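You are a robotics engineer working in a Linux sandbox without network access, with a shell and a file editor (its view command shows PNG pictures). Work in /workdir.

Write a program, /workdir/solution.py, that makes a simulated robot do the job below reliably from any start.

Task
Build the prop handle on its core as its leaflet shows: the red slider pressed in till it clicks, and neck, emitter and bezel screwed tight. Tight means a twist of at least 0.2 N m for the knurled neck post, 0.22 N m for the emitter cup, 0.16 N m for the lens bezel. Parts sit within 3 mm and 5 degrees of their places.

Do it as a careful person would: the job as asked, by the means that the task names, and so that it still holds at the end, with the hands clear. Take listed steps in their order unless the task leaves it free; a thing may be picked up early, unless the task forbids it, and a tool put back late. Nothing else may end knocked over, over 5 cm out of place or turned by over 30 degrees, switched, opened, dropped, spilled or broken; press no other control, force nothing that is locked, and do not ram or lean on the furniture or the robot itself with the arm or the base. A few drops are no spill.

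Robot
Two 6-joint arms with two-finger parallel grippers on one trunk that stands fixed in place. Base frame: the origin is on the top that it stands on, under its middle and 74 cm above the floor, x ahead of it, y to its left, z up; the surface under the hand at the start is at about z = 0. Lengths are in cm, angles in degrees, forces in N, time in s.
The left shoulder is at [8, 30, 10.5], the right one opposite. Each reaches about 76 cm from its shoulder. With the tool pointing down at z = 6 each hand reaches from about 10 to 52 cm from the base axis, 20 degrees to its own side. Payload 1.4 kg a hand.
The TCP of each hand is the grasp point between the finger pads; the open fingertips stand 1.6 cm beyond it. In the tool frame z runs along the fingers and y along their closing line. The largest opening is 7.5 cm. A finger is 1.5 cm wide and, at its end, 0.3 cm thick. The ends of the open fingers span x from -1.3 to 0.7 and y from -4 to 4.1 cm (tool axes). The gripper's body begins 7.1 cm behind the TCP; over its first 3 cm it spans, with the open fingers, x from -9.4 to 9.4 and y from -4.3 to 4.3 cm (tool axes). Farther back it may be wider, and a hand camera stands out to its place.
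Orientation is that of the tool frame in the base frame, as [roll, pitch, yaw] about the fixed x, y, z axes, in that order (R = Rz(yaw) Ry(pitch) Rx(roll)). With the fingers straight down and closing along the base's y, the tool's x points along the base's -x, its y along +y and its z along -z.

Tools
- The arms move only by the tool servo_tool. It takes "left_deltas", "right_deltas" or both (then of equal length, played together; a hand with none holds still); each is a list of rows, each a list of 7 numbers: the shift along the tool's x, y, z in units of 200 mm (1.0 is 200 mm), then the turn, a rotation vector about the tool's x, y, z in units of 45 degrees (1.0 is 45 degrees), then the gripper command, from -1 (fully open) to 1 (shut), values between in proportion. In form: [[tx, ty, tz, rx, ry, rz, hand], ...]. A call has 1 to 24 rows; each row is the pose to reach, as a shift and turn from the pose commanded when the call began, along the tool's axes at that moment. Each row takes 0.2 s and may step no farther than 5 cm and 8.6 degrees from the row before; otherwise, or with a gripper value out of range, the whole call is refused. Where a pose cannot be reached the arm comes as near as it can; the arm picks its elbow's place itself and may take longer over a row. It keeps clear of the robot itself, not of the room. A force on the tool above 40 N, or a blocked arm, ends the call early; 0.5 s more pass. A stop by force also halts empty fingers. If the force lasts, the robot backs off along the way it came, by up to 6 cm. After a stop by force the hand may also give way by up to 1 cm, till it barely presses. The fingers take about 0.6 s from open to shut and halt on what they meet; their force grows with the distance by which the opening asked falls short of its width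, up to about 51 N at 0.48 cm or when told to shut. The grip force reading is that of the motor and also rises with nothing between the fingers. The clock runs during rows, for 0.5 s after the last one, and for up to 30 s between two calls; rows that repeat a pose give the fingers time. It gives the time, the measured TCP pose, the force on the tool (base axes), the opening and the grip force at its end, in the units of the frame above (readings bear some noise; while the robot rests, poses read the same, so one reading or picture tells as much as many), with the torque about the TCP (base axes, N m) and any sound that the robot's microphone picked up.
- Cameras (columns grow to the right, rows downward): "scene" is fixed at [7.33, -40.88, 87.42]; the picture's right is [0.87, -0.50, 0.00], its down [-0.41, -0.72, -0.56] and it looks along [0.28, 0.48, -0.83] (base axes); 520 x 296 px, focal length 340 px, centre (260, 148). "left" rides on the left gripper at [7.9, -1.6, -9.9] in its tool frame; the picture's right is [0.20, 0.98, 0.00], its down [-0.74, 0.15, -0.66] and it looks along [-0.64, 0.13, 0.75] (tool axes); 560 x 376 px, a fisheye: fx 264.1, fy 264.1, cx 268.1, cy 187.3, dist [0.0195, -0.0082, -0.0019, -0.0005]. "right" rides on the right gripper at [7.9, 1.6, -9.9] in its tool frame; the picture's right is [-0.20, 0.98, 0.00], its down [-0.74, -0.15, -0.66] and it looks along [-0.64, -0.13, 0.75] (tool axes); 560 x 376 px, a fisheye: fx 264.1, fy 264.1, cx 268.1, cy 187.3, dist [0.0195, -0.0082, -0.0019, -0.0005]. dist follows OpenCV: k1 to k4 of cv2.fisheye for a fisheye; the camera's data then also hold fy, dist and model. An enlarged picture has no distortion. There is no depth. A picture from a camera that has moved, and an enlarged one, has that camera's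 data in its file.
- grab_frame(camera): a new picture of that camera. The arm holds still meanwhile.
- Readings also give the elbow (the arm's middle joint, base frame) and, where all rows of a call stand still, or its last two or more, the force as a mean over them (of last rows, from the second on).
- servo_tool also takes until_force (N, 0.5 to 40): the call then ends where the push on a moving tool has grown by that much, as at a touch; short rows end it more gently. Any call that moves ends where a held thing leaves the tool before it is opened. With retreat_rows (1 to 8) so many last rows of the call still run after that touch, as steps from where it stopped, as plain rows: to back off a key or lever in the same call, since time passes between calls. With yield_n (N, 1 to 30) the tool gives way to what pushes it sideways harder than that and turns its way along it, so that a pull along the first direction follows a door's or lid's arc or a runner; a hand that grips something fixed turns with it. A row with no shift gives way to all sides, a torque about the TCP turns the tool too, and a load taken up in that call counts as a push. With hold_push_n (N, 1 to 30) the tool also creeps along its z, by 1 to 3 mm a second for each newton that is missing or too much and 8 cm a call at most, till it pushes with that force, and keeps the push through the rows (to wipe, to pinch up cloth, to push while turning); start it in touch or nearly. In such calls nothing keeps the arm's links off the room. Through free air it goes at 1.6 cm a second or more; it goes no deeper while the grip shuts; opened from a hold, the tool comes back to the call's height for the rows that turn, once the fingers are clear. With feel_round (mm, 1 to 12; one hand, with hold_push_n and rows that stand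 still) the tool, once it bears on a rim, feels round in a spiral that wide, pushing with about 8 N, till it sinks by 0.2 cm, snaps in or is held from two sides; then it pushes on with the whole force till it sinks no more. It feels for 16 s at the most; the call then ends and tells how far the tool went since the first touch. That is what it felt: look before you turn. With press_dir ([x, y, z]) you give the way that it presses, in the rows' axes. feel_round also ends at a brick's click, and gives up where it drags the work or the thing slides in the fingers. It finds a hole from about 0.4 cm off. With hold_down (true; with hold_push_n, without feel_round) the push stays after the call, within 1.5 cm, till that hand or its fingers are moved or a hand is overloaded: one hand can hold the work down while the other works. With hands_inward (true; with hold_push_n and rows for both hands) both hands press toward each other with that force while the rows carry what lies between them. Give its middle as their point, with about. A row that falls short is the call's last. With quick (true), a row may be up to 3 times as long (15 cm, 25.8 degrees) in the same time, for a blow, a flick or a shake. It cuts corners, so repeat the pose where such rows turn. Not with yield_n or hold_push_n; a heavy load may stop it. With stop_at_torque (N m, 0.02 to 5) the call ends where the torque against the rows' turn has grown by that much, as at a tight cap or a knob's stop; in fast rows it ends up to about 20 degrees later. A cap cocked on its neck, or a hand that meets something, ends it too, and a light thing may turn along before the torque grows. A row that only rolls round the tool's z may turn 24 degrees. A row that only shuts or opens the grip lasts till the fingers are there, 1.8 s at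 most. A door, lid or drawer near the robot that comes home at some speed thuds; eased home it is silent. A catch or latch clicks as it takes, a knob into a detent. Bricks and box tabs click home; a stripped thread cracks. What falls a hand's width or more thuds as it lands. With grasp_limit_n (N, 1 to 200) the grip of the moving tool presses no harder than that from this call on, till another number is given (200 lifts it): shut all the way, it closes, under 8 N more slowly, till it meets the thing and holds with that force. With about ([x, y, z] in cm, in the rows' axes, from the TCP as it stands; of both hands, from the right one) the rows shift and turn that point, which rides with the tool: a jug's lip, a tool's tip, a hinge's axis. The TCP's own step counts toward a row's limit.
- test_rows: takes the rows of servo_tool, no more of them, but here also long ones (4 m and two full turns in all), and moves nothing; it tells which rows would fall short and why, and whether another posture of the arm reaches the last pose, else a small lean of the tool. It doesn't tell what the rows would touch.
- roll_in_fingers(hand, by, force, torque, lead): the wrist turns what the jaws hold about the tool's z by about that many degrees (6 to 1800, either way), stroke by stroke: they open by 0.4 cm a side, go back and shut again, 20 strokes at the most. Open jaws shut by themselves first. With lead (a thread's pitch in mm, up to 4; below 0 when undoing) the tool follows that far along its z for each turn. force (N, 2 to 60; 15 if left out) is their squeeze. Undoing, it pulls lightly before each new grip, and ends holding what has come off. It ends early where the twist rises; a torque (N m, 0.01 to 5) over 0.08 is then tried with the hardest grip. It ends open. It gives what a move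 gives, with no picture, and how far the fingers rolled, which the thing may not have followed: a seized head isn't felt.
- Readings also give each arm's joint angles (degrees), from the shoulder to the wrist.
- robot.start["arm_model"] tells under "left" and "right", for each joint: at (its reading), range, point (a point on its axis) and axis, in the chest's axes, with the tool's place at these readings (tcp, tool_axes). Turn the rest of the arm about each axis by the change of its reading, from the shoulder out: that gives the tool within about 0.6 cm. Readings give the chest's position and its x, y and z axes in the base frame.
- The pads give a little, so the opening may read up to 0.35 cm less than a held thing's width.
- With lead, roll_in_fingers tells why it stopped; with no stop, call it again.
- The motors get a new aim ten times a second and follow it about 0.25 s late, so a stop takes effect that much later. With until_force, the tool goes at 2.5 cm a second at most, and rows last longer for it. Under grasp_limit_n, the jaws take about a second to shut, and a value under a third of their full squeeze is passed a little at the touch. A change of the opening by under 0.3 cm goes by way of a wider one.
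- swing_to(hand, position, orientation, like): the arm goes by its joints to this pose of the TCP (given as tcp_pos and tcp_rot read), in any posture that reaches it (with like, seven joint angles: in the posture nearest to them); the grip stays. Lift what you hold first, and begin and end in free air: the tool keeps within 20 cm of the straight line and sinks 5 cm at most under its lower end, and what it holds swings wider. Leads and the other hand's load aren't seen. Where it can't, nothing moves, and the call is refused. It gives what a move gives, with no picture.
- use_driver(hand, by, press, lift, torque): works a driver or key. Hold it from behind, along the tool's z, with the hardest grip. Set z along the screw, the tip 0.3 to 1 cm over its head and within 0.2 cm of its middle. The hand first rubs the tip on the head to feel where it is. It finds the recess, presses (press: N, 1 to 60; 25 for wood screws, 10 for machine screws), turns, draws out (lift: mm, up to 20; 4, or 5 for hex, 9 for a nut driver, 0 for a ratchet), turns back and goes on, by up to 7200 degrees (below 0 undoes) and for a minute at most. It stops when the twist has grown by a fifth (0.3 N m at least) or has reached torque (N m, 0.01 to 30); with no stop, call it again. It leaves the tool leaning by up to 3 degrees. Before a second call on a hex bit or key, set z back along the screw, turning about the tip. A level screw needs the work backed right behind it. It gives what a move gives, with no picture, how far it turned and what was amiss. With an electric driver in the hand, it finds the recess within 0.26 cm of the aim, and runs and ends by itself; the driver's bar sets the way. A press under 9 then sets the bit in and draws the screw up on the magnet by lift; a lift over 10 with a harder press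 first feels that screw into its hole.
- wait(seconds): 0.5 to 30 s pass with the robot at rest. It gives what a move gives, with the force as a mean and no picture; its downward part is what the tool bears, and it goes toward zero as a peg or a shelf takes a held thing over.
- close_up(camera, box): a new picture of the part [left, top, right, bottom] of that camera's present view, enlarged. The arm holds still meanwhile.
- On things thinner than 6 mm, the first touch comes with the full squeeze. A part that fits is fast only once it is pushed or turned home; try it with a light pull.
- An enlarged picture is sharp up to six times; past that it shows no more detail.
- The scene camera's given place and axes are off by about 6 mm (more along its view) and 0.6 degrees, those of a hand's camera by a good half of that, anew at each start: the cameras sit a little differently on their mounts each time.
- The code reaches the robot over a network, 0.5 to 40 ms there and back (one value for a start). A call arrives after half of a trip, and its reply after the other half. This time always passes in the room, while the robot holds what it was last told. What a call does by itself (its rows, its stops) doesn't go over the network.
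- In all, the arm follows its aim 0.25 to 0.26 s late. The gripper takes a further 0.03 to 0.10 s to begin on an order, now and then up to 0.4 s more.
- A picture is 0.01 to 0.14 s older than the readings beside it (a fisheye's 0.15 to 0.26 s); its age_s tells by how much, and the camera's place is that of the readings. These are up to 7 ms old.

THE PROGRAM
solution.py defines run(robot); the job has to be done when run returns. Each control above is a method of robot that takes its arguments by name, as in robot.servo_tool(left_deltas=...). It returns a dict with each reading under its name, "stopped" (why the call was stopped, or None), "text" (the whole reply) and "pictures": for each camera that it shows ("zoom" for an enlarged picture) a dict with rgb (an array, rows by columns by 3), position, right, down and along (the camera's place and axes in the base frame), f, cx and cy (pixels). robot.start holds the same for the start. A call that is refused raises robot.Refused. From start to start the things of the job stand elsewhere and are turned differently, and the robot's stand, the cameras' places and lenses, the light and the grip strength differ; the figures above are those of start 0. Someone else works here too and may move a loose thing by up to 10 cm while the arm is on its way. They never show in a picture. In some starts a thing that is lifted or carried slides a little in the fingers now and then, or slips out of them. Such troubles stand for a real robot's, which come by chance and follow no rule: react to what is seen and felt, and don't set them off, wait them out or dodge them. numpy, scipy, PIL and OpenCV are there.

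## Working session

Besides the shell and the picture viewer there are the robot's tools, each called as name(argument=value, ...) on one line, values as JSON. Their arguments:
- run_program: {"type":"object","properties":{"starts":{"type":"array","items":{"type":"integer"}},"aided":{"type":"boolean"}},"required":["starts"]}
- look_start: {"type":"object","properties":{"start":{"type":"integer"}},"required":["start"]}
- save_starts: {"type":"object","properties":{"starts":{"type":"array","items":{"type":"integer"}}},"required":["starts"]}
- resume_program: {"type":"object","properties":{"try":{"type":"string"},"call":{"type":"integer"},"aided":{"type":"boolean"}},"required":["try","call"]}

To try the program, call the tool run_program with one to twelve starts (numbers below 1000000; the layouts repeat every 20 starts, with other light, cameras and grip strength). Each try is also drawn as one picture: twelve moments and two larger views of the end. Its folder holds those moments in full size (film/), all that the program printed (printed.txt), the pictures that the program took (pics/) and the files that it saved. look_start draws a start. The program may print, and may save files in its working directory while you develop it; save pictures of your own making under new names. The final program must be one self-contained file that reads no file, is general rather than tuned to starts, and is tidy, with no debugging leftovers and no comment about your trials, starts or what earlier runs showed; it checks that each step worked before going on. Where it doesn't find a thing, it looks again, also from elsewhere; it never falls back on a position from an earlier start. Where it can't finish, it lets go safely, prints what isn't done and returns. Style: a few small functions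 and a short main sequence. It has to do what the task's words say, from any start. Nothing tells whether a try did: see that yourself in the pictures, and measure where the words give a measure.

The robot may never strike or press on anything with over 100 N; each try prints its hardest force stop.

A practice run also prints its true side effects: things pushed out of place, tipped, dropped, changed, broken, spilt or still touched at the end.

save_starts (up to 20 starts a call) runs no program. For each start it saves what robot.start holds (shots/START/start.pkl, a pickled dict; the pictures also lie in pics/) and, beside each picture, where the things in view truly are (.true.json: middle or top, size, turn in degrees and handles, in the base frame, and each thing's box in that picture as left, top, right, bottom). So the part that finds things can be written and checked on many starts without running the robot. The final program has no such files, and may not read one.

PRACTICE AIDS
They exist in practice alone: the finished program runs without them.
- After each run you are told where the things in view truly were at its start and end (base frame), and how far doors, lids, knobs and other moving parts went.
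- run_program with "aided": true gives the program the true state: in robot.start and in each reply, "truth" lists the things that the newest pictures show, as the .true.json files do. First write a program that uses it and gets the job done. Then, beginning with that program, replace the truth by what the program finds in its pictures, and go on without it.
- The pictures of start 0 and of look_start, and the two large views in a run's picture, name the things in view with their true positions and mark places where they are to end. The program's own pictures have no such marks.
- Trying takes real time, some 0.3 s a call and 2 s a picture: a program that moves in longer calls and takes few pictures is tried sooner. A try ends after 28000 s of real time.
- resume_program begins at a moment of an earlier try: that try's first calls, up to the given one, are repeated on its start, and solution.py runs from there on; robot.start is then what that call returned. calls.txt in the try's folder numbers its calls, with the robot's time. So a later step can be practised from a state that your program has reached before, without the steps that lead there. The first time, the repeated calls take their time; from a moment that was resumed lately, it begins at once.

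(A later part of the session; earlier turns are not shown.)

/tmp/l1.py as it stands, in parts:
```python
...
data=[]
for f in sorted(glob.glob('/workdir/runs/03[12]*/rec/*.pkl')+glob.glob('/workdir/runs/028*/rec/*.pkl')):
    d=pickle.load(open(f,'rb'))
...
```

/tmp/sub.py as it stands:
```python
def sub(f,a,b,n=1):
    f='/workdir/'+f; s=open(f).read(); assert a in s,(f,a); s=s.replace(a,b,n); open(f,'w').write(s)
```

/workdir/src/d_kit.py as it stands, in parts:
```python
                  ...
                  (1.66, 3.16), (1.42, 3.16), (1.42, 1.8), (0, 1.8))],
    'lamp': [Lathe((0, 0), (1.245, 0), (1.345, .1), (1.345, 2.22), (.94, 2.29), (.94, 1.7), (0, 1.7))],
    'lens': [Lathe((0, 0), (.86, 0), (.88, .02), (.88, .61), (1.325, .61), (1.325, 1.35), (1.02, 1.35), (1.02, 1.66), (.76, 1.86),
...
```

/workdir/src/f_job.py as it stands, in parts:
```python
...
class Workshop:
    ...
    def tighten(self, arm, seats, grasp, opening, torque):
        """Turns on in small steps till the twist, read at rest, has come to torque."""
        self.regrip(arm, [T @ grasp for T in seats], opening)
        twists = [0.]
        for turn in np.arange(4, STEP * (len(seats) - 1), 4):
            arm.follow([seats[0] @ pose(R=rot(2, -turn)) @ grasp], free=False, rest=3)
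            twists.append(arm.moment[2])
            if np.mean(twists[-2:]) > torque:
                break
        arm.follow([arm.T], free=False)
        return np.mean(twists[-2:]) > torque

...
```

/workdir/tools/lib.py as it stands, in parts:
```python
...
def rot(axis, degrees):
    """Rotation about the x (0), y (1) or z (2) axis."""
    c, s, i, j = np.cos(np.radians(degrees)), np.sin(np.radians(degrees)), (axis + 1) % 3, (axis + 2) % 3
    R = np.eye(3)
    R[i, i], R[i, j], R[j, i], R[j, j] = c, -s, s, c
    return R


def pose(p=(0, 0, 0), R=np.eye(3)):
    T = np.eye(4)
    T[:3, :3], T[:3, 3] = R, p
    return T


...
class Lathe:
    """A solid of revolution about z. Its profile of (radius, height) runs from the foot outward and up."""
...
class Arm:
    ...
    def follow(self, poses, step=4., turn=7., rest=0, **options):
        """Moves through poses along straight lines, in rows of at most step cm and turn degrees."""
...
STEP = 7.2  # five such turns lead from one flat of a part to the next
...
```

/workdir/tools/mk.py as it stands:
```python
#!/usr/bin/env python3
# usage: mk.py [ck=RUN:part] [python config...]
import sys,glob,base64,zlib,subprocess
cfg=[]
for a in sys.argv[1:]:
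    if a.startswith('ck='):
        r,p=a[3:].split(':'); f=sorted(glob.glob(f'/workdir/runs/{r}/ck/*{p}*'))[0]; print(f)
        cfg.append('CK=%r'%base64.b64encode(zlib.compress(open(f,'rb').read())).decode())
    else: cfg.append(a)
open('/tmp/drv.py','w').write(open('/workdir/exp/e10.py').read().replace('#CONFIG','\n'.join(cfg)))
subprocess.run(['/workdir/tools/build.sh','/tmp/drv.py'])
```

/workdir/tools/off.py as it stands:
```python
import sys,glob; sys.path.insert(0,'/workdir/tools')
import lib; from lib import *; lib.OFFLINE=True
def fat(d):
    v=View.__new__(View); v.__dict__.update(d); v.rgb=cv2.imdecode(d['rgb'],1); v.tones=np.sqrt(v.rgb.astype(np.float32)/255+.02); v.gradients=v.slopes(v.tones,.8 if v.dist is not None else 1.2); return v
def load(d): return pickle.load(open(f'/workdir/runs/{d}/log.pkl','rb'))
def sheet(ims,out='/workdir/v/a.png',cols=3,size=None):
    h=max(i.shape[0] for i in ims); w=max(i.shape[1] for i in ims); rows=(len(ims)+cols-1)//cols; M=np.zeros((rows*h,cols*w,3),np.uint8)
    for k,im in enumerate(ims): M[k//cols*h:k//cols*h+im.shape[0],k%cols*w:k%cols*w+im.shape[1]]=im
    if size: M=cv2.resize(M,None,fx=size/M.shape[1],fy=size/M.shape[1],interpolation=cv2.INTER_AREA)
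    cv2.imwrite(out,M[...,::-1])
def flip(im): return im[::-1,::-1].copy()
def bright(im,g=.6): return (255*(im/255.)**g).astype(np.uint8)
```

View /workdir/v/a.png

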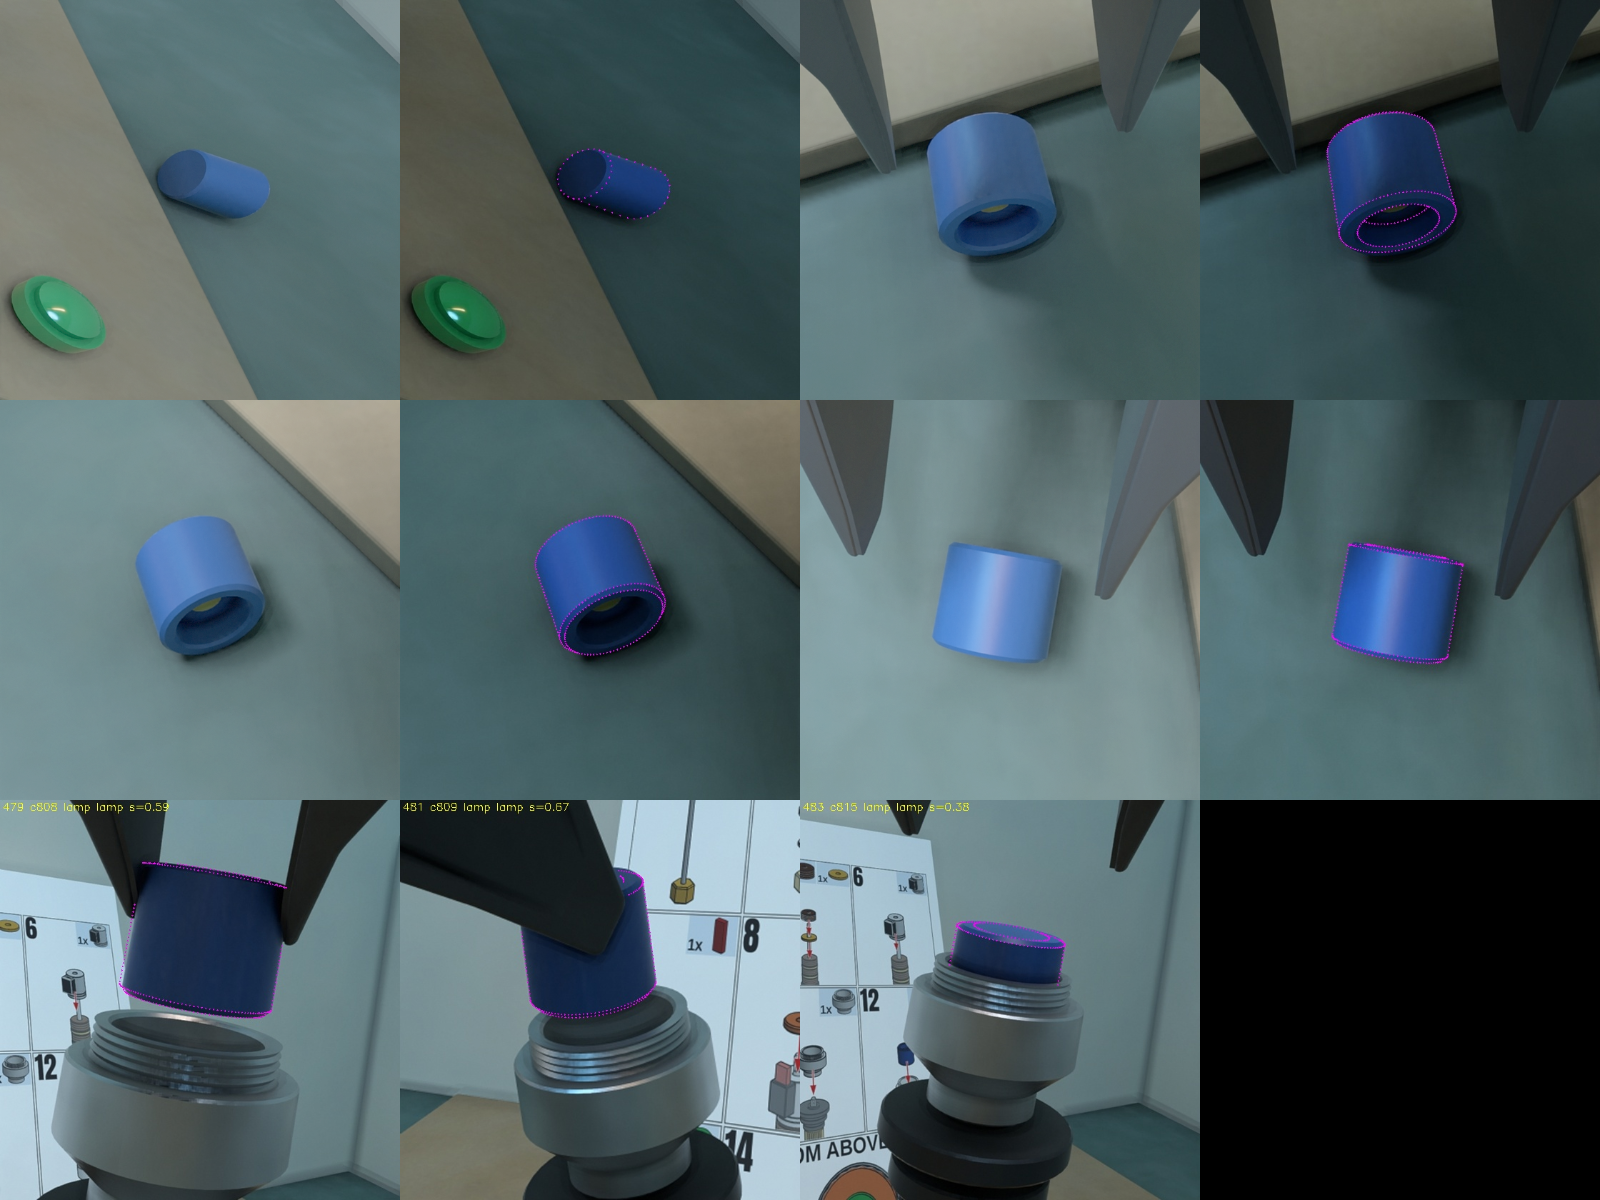

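```bash
cd /workdir && export OMP_NUM_THREADS=1 OPENBLAS_NUM_THREADS=1; sed -i "s/+glob.glob('\/workdir\/runs\/028\*\/rec\/\*.pkl')//; /'028' in f/d" /tmp/l1.py; time python3 /tmp/l1.py; awk '/MOUNT lens/,/MOUNT bezel/' runs/032_start40/trace.txt | grep -vE "fit .* bodies" | cut -c1-170 | head -48
```

```text
[('031_start44/rec/0038.pkl', 0), ('031_start44/rec/0720.pkl', 0), ('031_start46/rec/0042.pkl', 1), ('031_start46/rec/0780.pkl', 0), ('031_start49/rec/0037.pkl', 91), ('031_start49/rec/0726.pkl', 86), ('031_start49/rec/0748.pkl', 90), ('031_start49/rec/0751.pkl', 95), ('031_start49/rec/0765.pkl', 89), ('031_start49/rec/0769.pkl', 93), ('031_start49/rec/0784.pkl', 96), ('031_start49/rec/0787.pkl', 90), ('031_start49/rec/0802.pkl', 89), ('031_start49/rec/0807.pkl', 86), ('031_start49/rec/0825.pkl', 90), ('031_start49/rec/0829.pkl', 90), ('031_start53/rec/0041.pkl', 0), ('031_start53/rec/0794.pkl', 0), ('032_start40/rec/0043.pkl', 0), ('032_start40/rec/0720.pkl', 0), ('032_start44/rec/0038.pkl', 0), ('032_start44/rec/0793.pkl', 180), ('032_start49/rec/0037.pkl', 90), ('032_start49/rec/0772.pkl', 89), ('032_start49/rec/0789.pkl', 90), ('032_start49/rec/0795.pkl', 91), ('032_start53/rec/0042.pkl', 0), ('032_start53/rec/0792.pkl', 0)]
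[0.56 0.69 0.68 0.4  0.69 0.62 0.71 0.41 0.67 0.39 0.39 0.81 0.62 0.54 0.73 0.73 0.58 0.52 0.6  0.56 0.56 0.86 0.71 0.6  0.65 0.82 0.58 0.5 ]
0.04 0.672 [1.345, 0.06, 0.1, 2.3, 0.94, 0.08, 1.7]
0.02 0.685 [1.345, 0.06, 0.1, 2.3, 0.92, 0.06, 1.7]
0.01 0.687 [1.345, 0.06, 0.1, 2.3, 0.93, 0.06, 1.7]
[0.7  0.83 0.6  0.32 0.72 0.69 0.71 0.56 0.78 0.42 0.56 0.83 0.63 0.73 0.74 0.56 0.76 0.7  0.77 0.66 0.7  0.92 0.68 0.74 0.85 0.7  0.73 0.67]
[747] MOUNT lens 1300.5 cpu 213 wall 2657
[747] CHOOSE lens left heading -54 lean 40 cpu 0.2
[748] servo_tool r 24  t 1307.2 p [28.88, -28.37, 19.44] F [0.0, -0.1, 0.7] M [-0.01, 0.01, 0.0] gap 3.74 0.1 |  
[749] servo_tool r 4  t 1308.6 p [26.31, -31.25, 17.15] F [1.3, 1.1, 0.5] M [0.0, -0.01, -0.01] gap 3.74 0.0 |  
[749] TRAVEL right [ 26. -32.  17.] 0 cpu 0.3
[749] PICK lens left [46.94 -0.34  2.22] tilt 0 heading -54 slant 40 lean 40
[750] servo_tool l 24  t 1318.6 p [46.99, 2.11, 11.6] F [-0.2, 0.3, 0.1] M [0.03, 0.01, -0.01] gap 4.3 0.0 |  
[751] servo_tool l 5  t 1320.1 p [46.82, 0.58, 7.55] F [-1.1, 0.3, -0.4] M [0.0, -0.01, 0.02] gap 4.3 0.0 |  
[751] TRAVEL left [46.53  0.23  7.39] -54 cpu 4.7
[753] RECOGNISE lens [46.94 -0.34  2.22] (array([46.67, -0.68,  2.22]), 0) cpu 11.2
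[754] servo_tool l 3  t 1333.0 p [46.46, 0.15, 4.74] F [0.8, 0.9, 0.5] M [0.03, -0.01, 0.02] gap 4.3 0.0 |  
[755] servo_tool l 4 {'until_force': 8} t 1334.3 p [46.39, 0.12, 3.52] F [2.1, -0.1, 0.6] M [0.01, 0.02, -0.02] gap 4.3 0.1 |  
[756] servo_tool l 2  t 1335.2 p [46.36, 0.12, 3.43] F [-1.0, 0.1, 0.5] M [0.05, 0.0, 0.01] gap 4.3 0.1 |  
[757] servo_tool l 1 {'grasp_limit_n': 200} t 1336.2 p [46.39, 0.17, 3.43] F [-0.6, 0.9, 0.3] M [0.0, 0.01, -0.01] gap 0.02 38.1 |  
[758] servo_tool l 1  t 1337.1 p [46.41, 0.19, 3.42] F [-0.1, 0.3, 0.6] M [-0.02, -0.01, 0.0] gap 4.33 0.1 |  
[759] servo_tool l 3  t 1338.2 p [46.41, 0.24, 7.3] F [-1.4, 1.0, -0.3] M [0.0, -0.01, -0.03] gap 4.33 0.0 |  
[759] SAY Mishap: the fingers have missed the lens.
[759] CHOOSE lens right heading 18 lean 45 cpu 0.3
[760] servo_tool l 24  t 1344.2 p [33.26, 28.67, 17.16] F [0.5, -1.1, -0.2] M [-0.02, 0.0, -0.05] gap 4.33 0.0 |  
[761] servo_tool l 7  t 1346.1 p [26.2, 32.53, 16.99] F [0.7, -0.3, 0.1] M [0.0, -0.03, 0.02] gap 4.33 0.0 |  
[761] TRAVEL left [26. 32. 17.] 0 cpu 0.3
[761] PICK lens right [46.67 -0.68  2.22] tilt 0 heading 18 slant 45 lean 45
[762] servo_tool r 24  t 1351.8 p [44.91, -11.18, 11.82] F [-1.0, -0.5, -0.4] M [-0.02, 0.0, -0.02] gap 4.23 0.1 |  
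[763] servo_tool r 11  t 1354.5 p [46.08, -0.42, 7.4] F [-0.3, -1.1, -0.4] M [0.02, 0.01, 0.0] gap 4.23 0.1 |  
[763] TRAVEL right [45.93 -0.92  7.33] 18 cpu 0.4
[765] RECOGNISE lens [46.67 -0.68  2.22] (array([47.03,  0.22,  3.38]), 21) cpu 9.5
[765] SAY Mishap: the lens lies otherwise than it seemed.
[765] CHOOSE lens left heading -34 lean 55 cpu 0.3
[766] servo_tool r 24  t 1370.6 p [33.96, -27.25, 16.6] F [1.9, 0.1, 0.4] M [0.0, -0.02, -0.01] gap 4.23 0.1 |  
[767] servo_tool r 8  t 1372.8 p [26.33, -31.25, 16.92] F [0.0, 0.1, 1.6] M [0.0, -0.01, 0.01] gap 4.23 0.1 |  
[767] TRAVEL right [ 26. -32.  17.] 0 cpu 0.4
[767] PICK lens left [47.03  0.22  3.38] tilt 21 heading -34 slant 40 lean 55
[768] servo_tool l 24  t 1378.7 p [45.94, 11.5, 12.77] F [2.2, -1.3, 0.9] M [-0.03, -0.02, -0.01] gap 4.33 0.1 |  
[769] servo_tool l 10  t 1381.2 p [47.36, 2.14, 8.65] F [-1.6, 1.6, -0.7] M [0.0, 0.01, -0.02] gap 4.33 0.0 |  
[769] TRAVEL left [47.17  1.45  8.44] -34 cpu 0.5
[771] RECOGNISE lens [47.03  0.22  3.38] None cpu 10.1
[771] SAY Mishap: the lens is not where it was.
[772] servo_tool l 15  t 1395.6 p [32.39, 19.02, 14.92] F [-0.5, 0.1, -0.2] M [-0.02, -0.01, -0.01] gap 7.52 0.2 |  
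[772] TRAVEL left [32.12 18.33 15.  ] -9 cpu 0.2
[774] RECOGNISE lens [48.81 -9.63  1.3 ] (array([47.93, -8.67,  2.22]), 0) cpu 7.9
[774] CHOOSE lens right heading 54 lean 45 cpu 0.3
[775] servo_tool l 24  t 1411.8 p [26.48, 32.09, 17.04] F [1.1, -0.2, 0.7] M [-0.01, 0.02, 0.01] gap 7.52 0.1 |  
[776] servo_tool l 1  t 1412.6 p [26.15, 32.52, 17.03] F [0.3, 0.1, 0.4] M [-0.01, 0.0, 0.02] gap 7.52 0.0 |  
[776] TRAVEL left [26. 32. 17.] 0 cpu 0.3
[776] PICK lens right [47.93 -8.67  2.22] tilt 0 heading 54 slant 45 lean 45
[777] servo_tool r 24  t 1418.2 p [46.74, -11.06, 8.76] F [-0.4, -0.4, 1.1] M [0.01, 0.03, 0.02] gap 4.23 0.1 |  
[778] servo_tool r 5  t 1419.8 p [47.48, -8.84, 7.42] F [-1.6, -0.7, 0.3] M [0.0, -0.01, -0.01] gap 4.23 0.0 |  
[778] TRAVEL right [47.47 -9.3   7.33] 54 cpu 0.3
real	2m3.810s
user	2m0.040s
sys	0m2.708s
```

View /workdir/v/a.png

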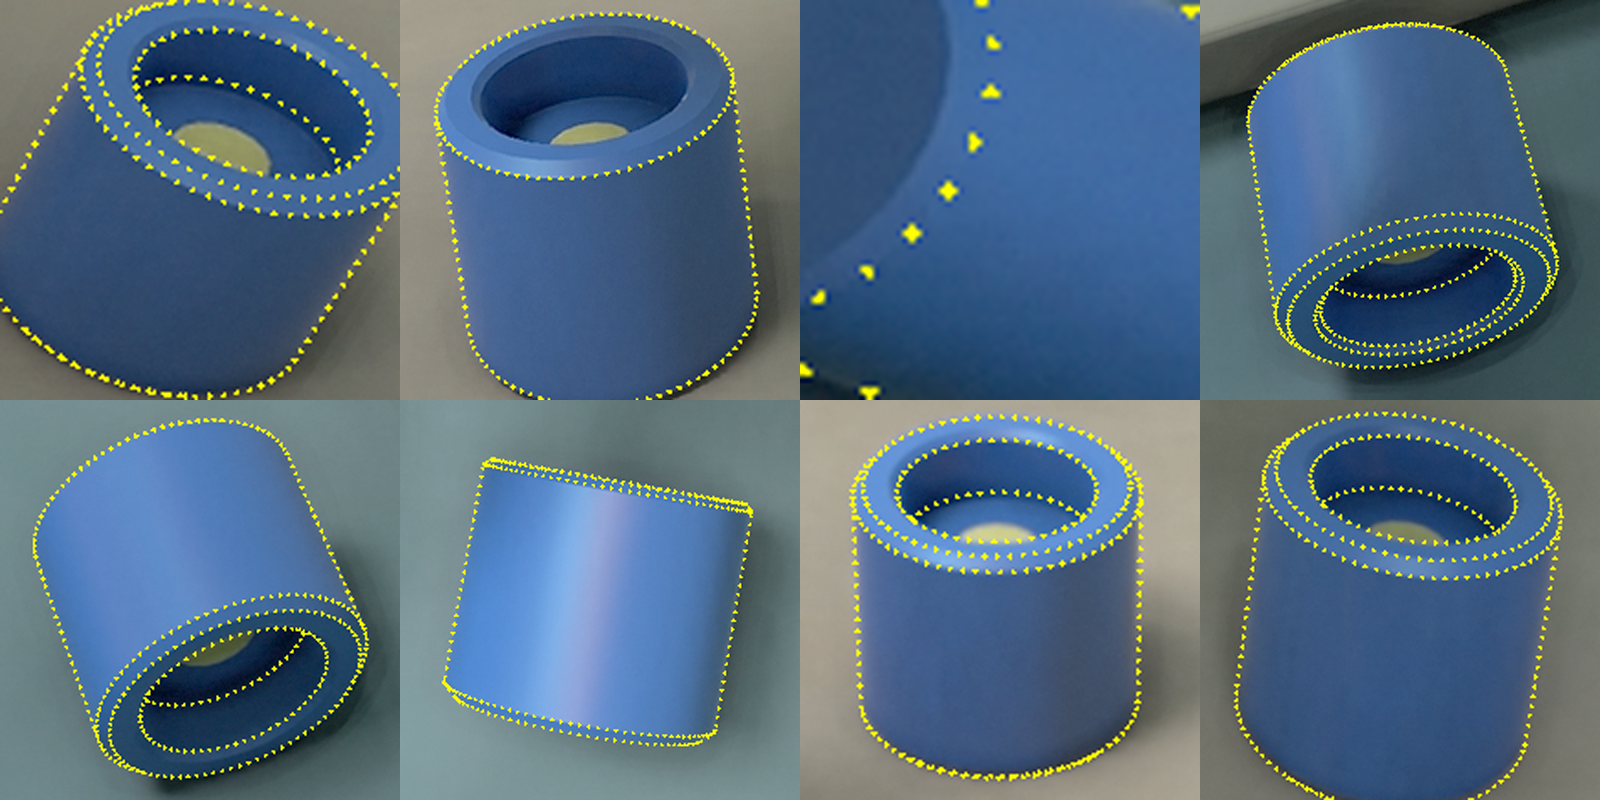

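```bash
cd /workdir && export OMP_NUM_THREADS=1 OPENBLAS_NUM_THREADS=1; cat > /tmp/e.py <<'EOF'
import sys; sys.path.insert(0,'/tmp')
from sub import sub
sub('src/d_kit.py',"[Lathe((0, 0), (1.245, 0), (1.345, .1), (1.345, 2.22), (.94, 2.29), (.94, 1.7), (0, 1.7))]","[Lathe((0, 0), (1.28, 0), (1.345, .07), (1.345, 2.2), (1.245, 2.3), (.99, 2.3), (.93, 2.24), (.93, 1.7), (0, 1.7))]")
sub('src/f_job.py','''        twists = [0.]
        for turn in np.arange(4, STEP * (len(seats) - 1), 4):
            arm.follow([seats[0] @ pose(R=rot(2, -turn)) @ grasp], free=False, rest=3)
            twists.append(arm.moment[2])
            if np.mean(twists[-2:]) > torque:
                break
''','''        turn, twists = 0, [0.]
        while np.mean(twists[-2:]) <= torque and turn < STEP * (len(seats) - 2):
            turn += 2 if twists[-1] > torque / 2 else 4
            arm.follow([seats[0] @ pose(R=rot(2, -turn)) @ grasp], free=False, rest=3)
            twists.append(arm.moment[2])
''')
EOF
python3 /tmp/e.py; tools/mk.py; python3 - <<'EOF'
import sys; sys.path.insert(0,'/workdir/tools')
from off import *
ims=[]
for f in ['032_start40/rec/%04d'%n for n in (753,765,771,774)]+['032_start49/rec/%04d'%n for n in (1001,1004,1028,1031,1049,1056,1059,1066)]:
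    ims.append(cv2.resize(bright(cv2.imread(f'/workdir/runs/{f}.jpg')[...,::-1]),(400,400)))
sheet(ims,cols=4)
EOF
sed -n '/^\[99[0-9]\]/,/^\[1075\]/p' runs/032_start49/trace.txt | grep -E "RECOG|SAY|PICK|SETD|held thing" | cut -c1-170
```

```text
[995] SETDOWN [13.62 -2.6   5.83] cpu 5.6
[1001] RECOGNISE lens [13.65 -3.92  0.1 ] (array([13.92, -3.36,  1.02]), 0) cpu 7.7
[1001] PICK lens left [13.92 -3.36  1.02] tilt 0 heading -79 slant 40 lean 40
[1004] RECOGNISE lens [13.92 -3.36  1.02] (array([13.89, -3.43,  1.02]), 0) cpu 5.5
[1011] servo_tool l 24  t 1787.7 p [20.03, -6.78, 17.95] F [0.5, -0.1, 0.4] M [0.01, 0.02, -0.02] gap 0.01 38.2 | stopped in row 11 (left hand): the held thing left the t
[1011] SAY Mishap: the left arm was stopped on its way: stopped in row 11 (left hand): the held thing left the tool; the commanded pose is now the measured one.
[1028] RECOGNISE lens [ 15.47 -32.02   0.1 ] (array([ 15.82, -30.43,   1.39]), 91) cpu 6.6
[1028] PICK lens right [ 15.82 -30.43   1.39] tilt 91 heading -27 slant 23 lean 105
[1031] RECOGNISE lens [ 15.82 -30.43   1.39] (array([ 15.63, -30.39,   1.51]), 90) cpu 8.7
[1045] SETDOWN [13.97 11.49  6.18] cpu 16.4
[1045] SAY Mishap: no grasp fits the lens as it lay.
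[1049] RECOGNISE lens [14.68 13.27  0.1 ] (array([14.5 , 12.28,  1.37]), 90) cpu 8.8
[1051] PICK lens left [14.5  12.28  1.37] tilt 90 heading -100 slant 30 lean 60
[1056] RECOGNISE lens [14.5  12.28  1.37] None cpu 7.1
[1056] SAY Mishap: the lens is not where it was.
[1059] RECOGNISE lens [15.41 11.54  0.1 ] None cpu 10.7
[1066] RECOGNISE lens [14.73 13.11  0.1 ] (array([14.52, 12.27,  1.32]), 90) cpu 8.8
[1069] PICK lens left [14.52 12.27  1.32] tilt 90 heading -100 slant 36 lean 55
[1074] RECOGNISE lens [14.52 12.27  1.32] (array([14.38, 12.34,  1.77]), 92) cpu 9.8
```

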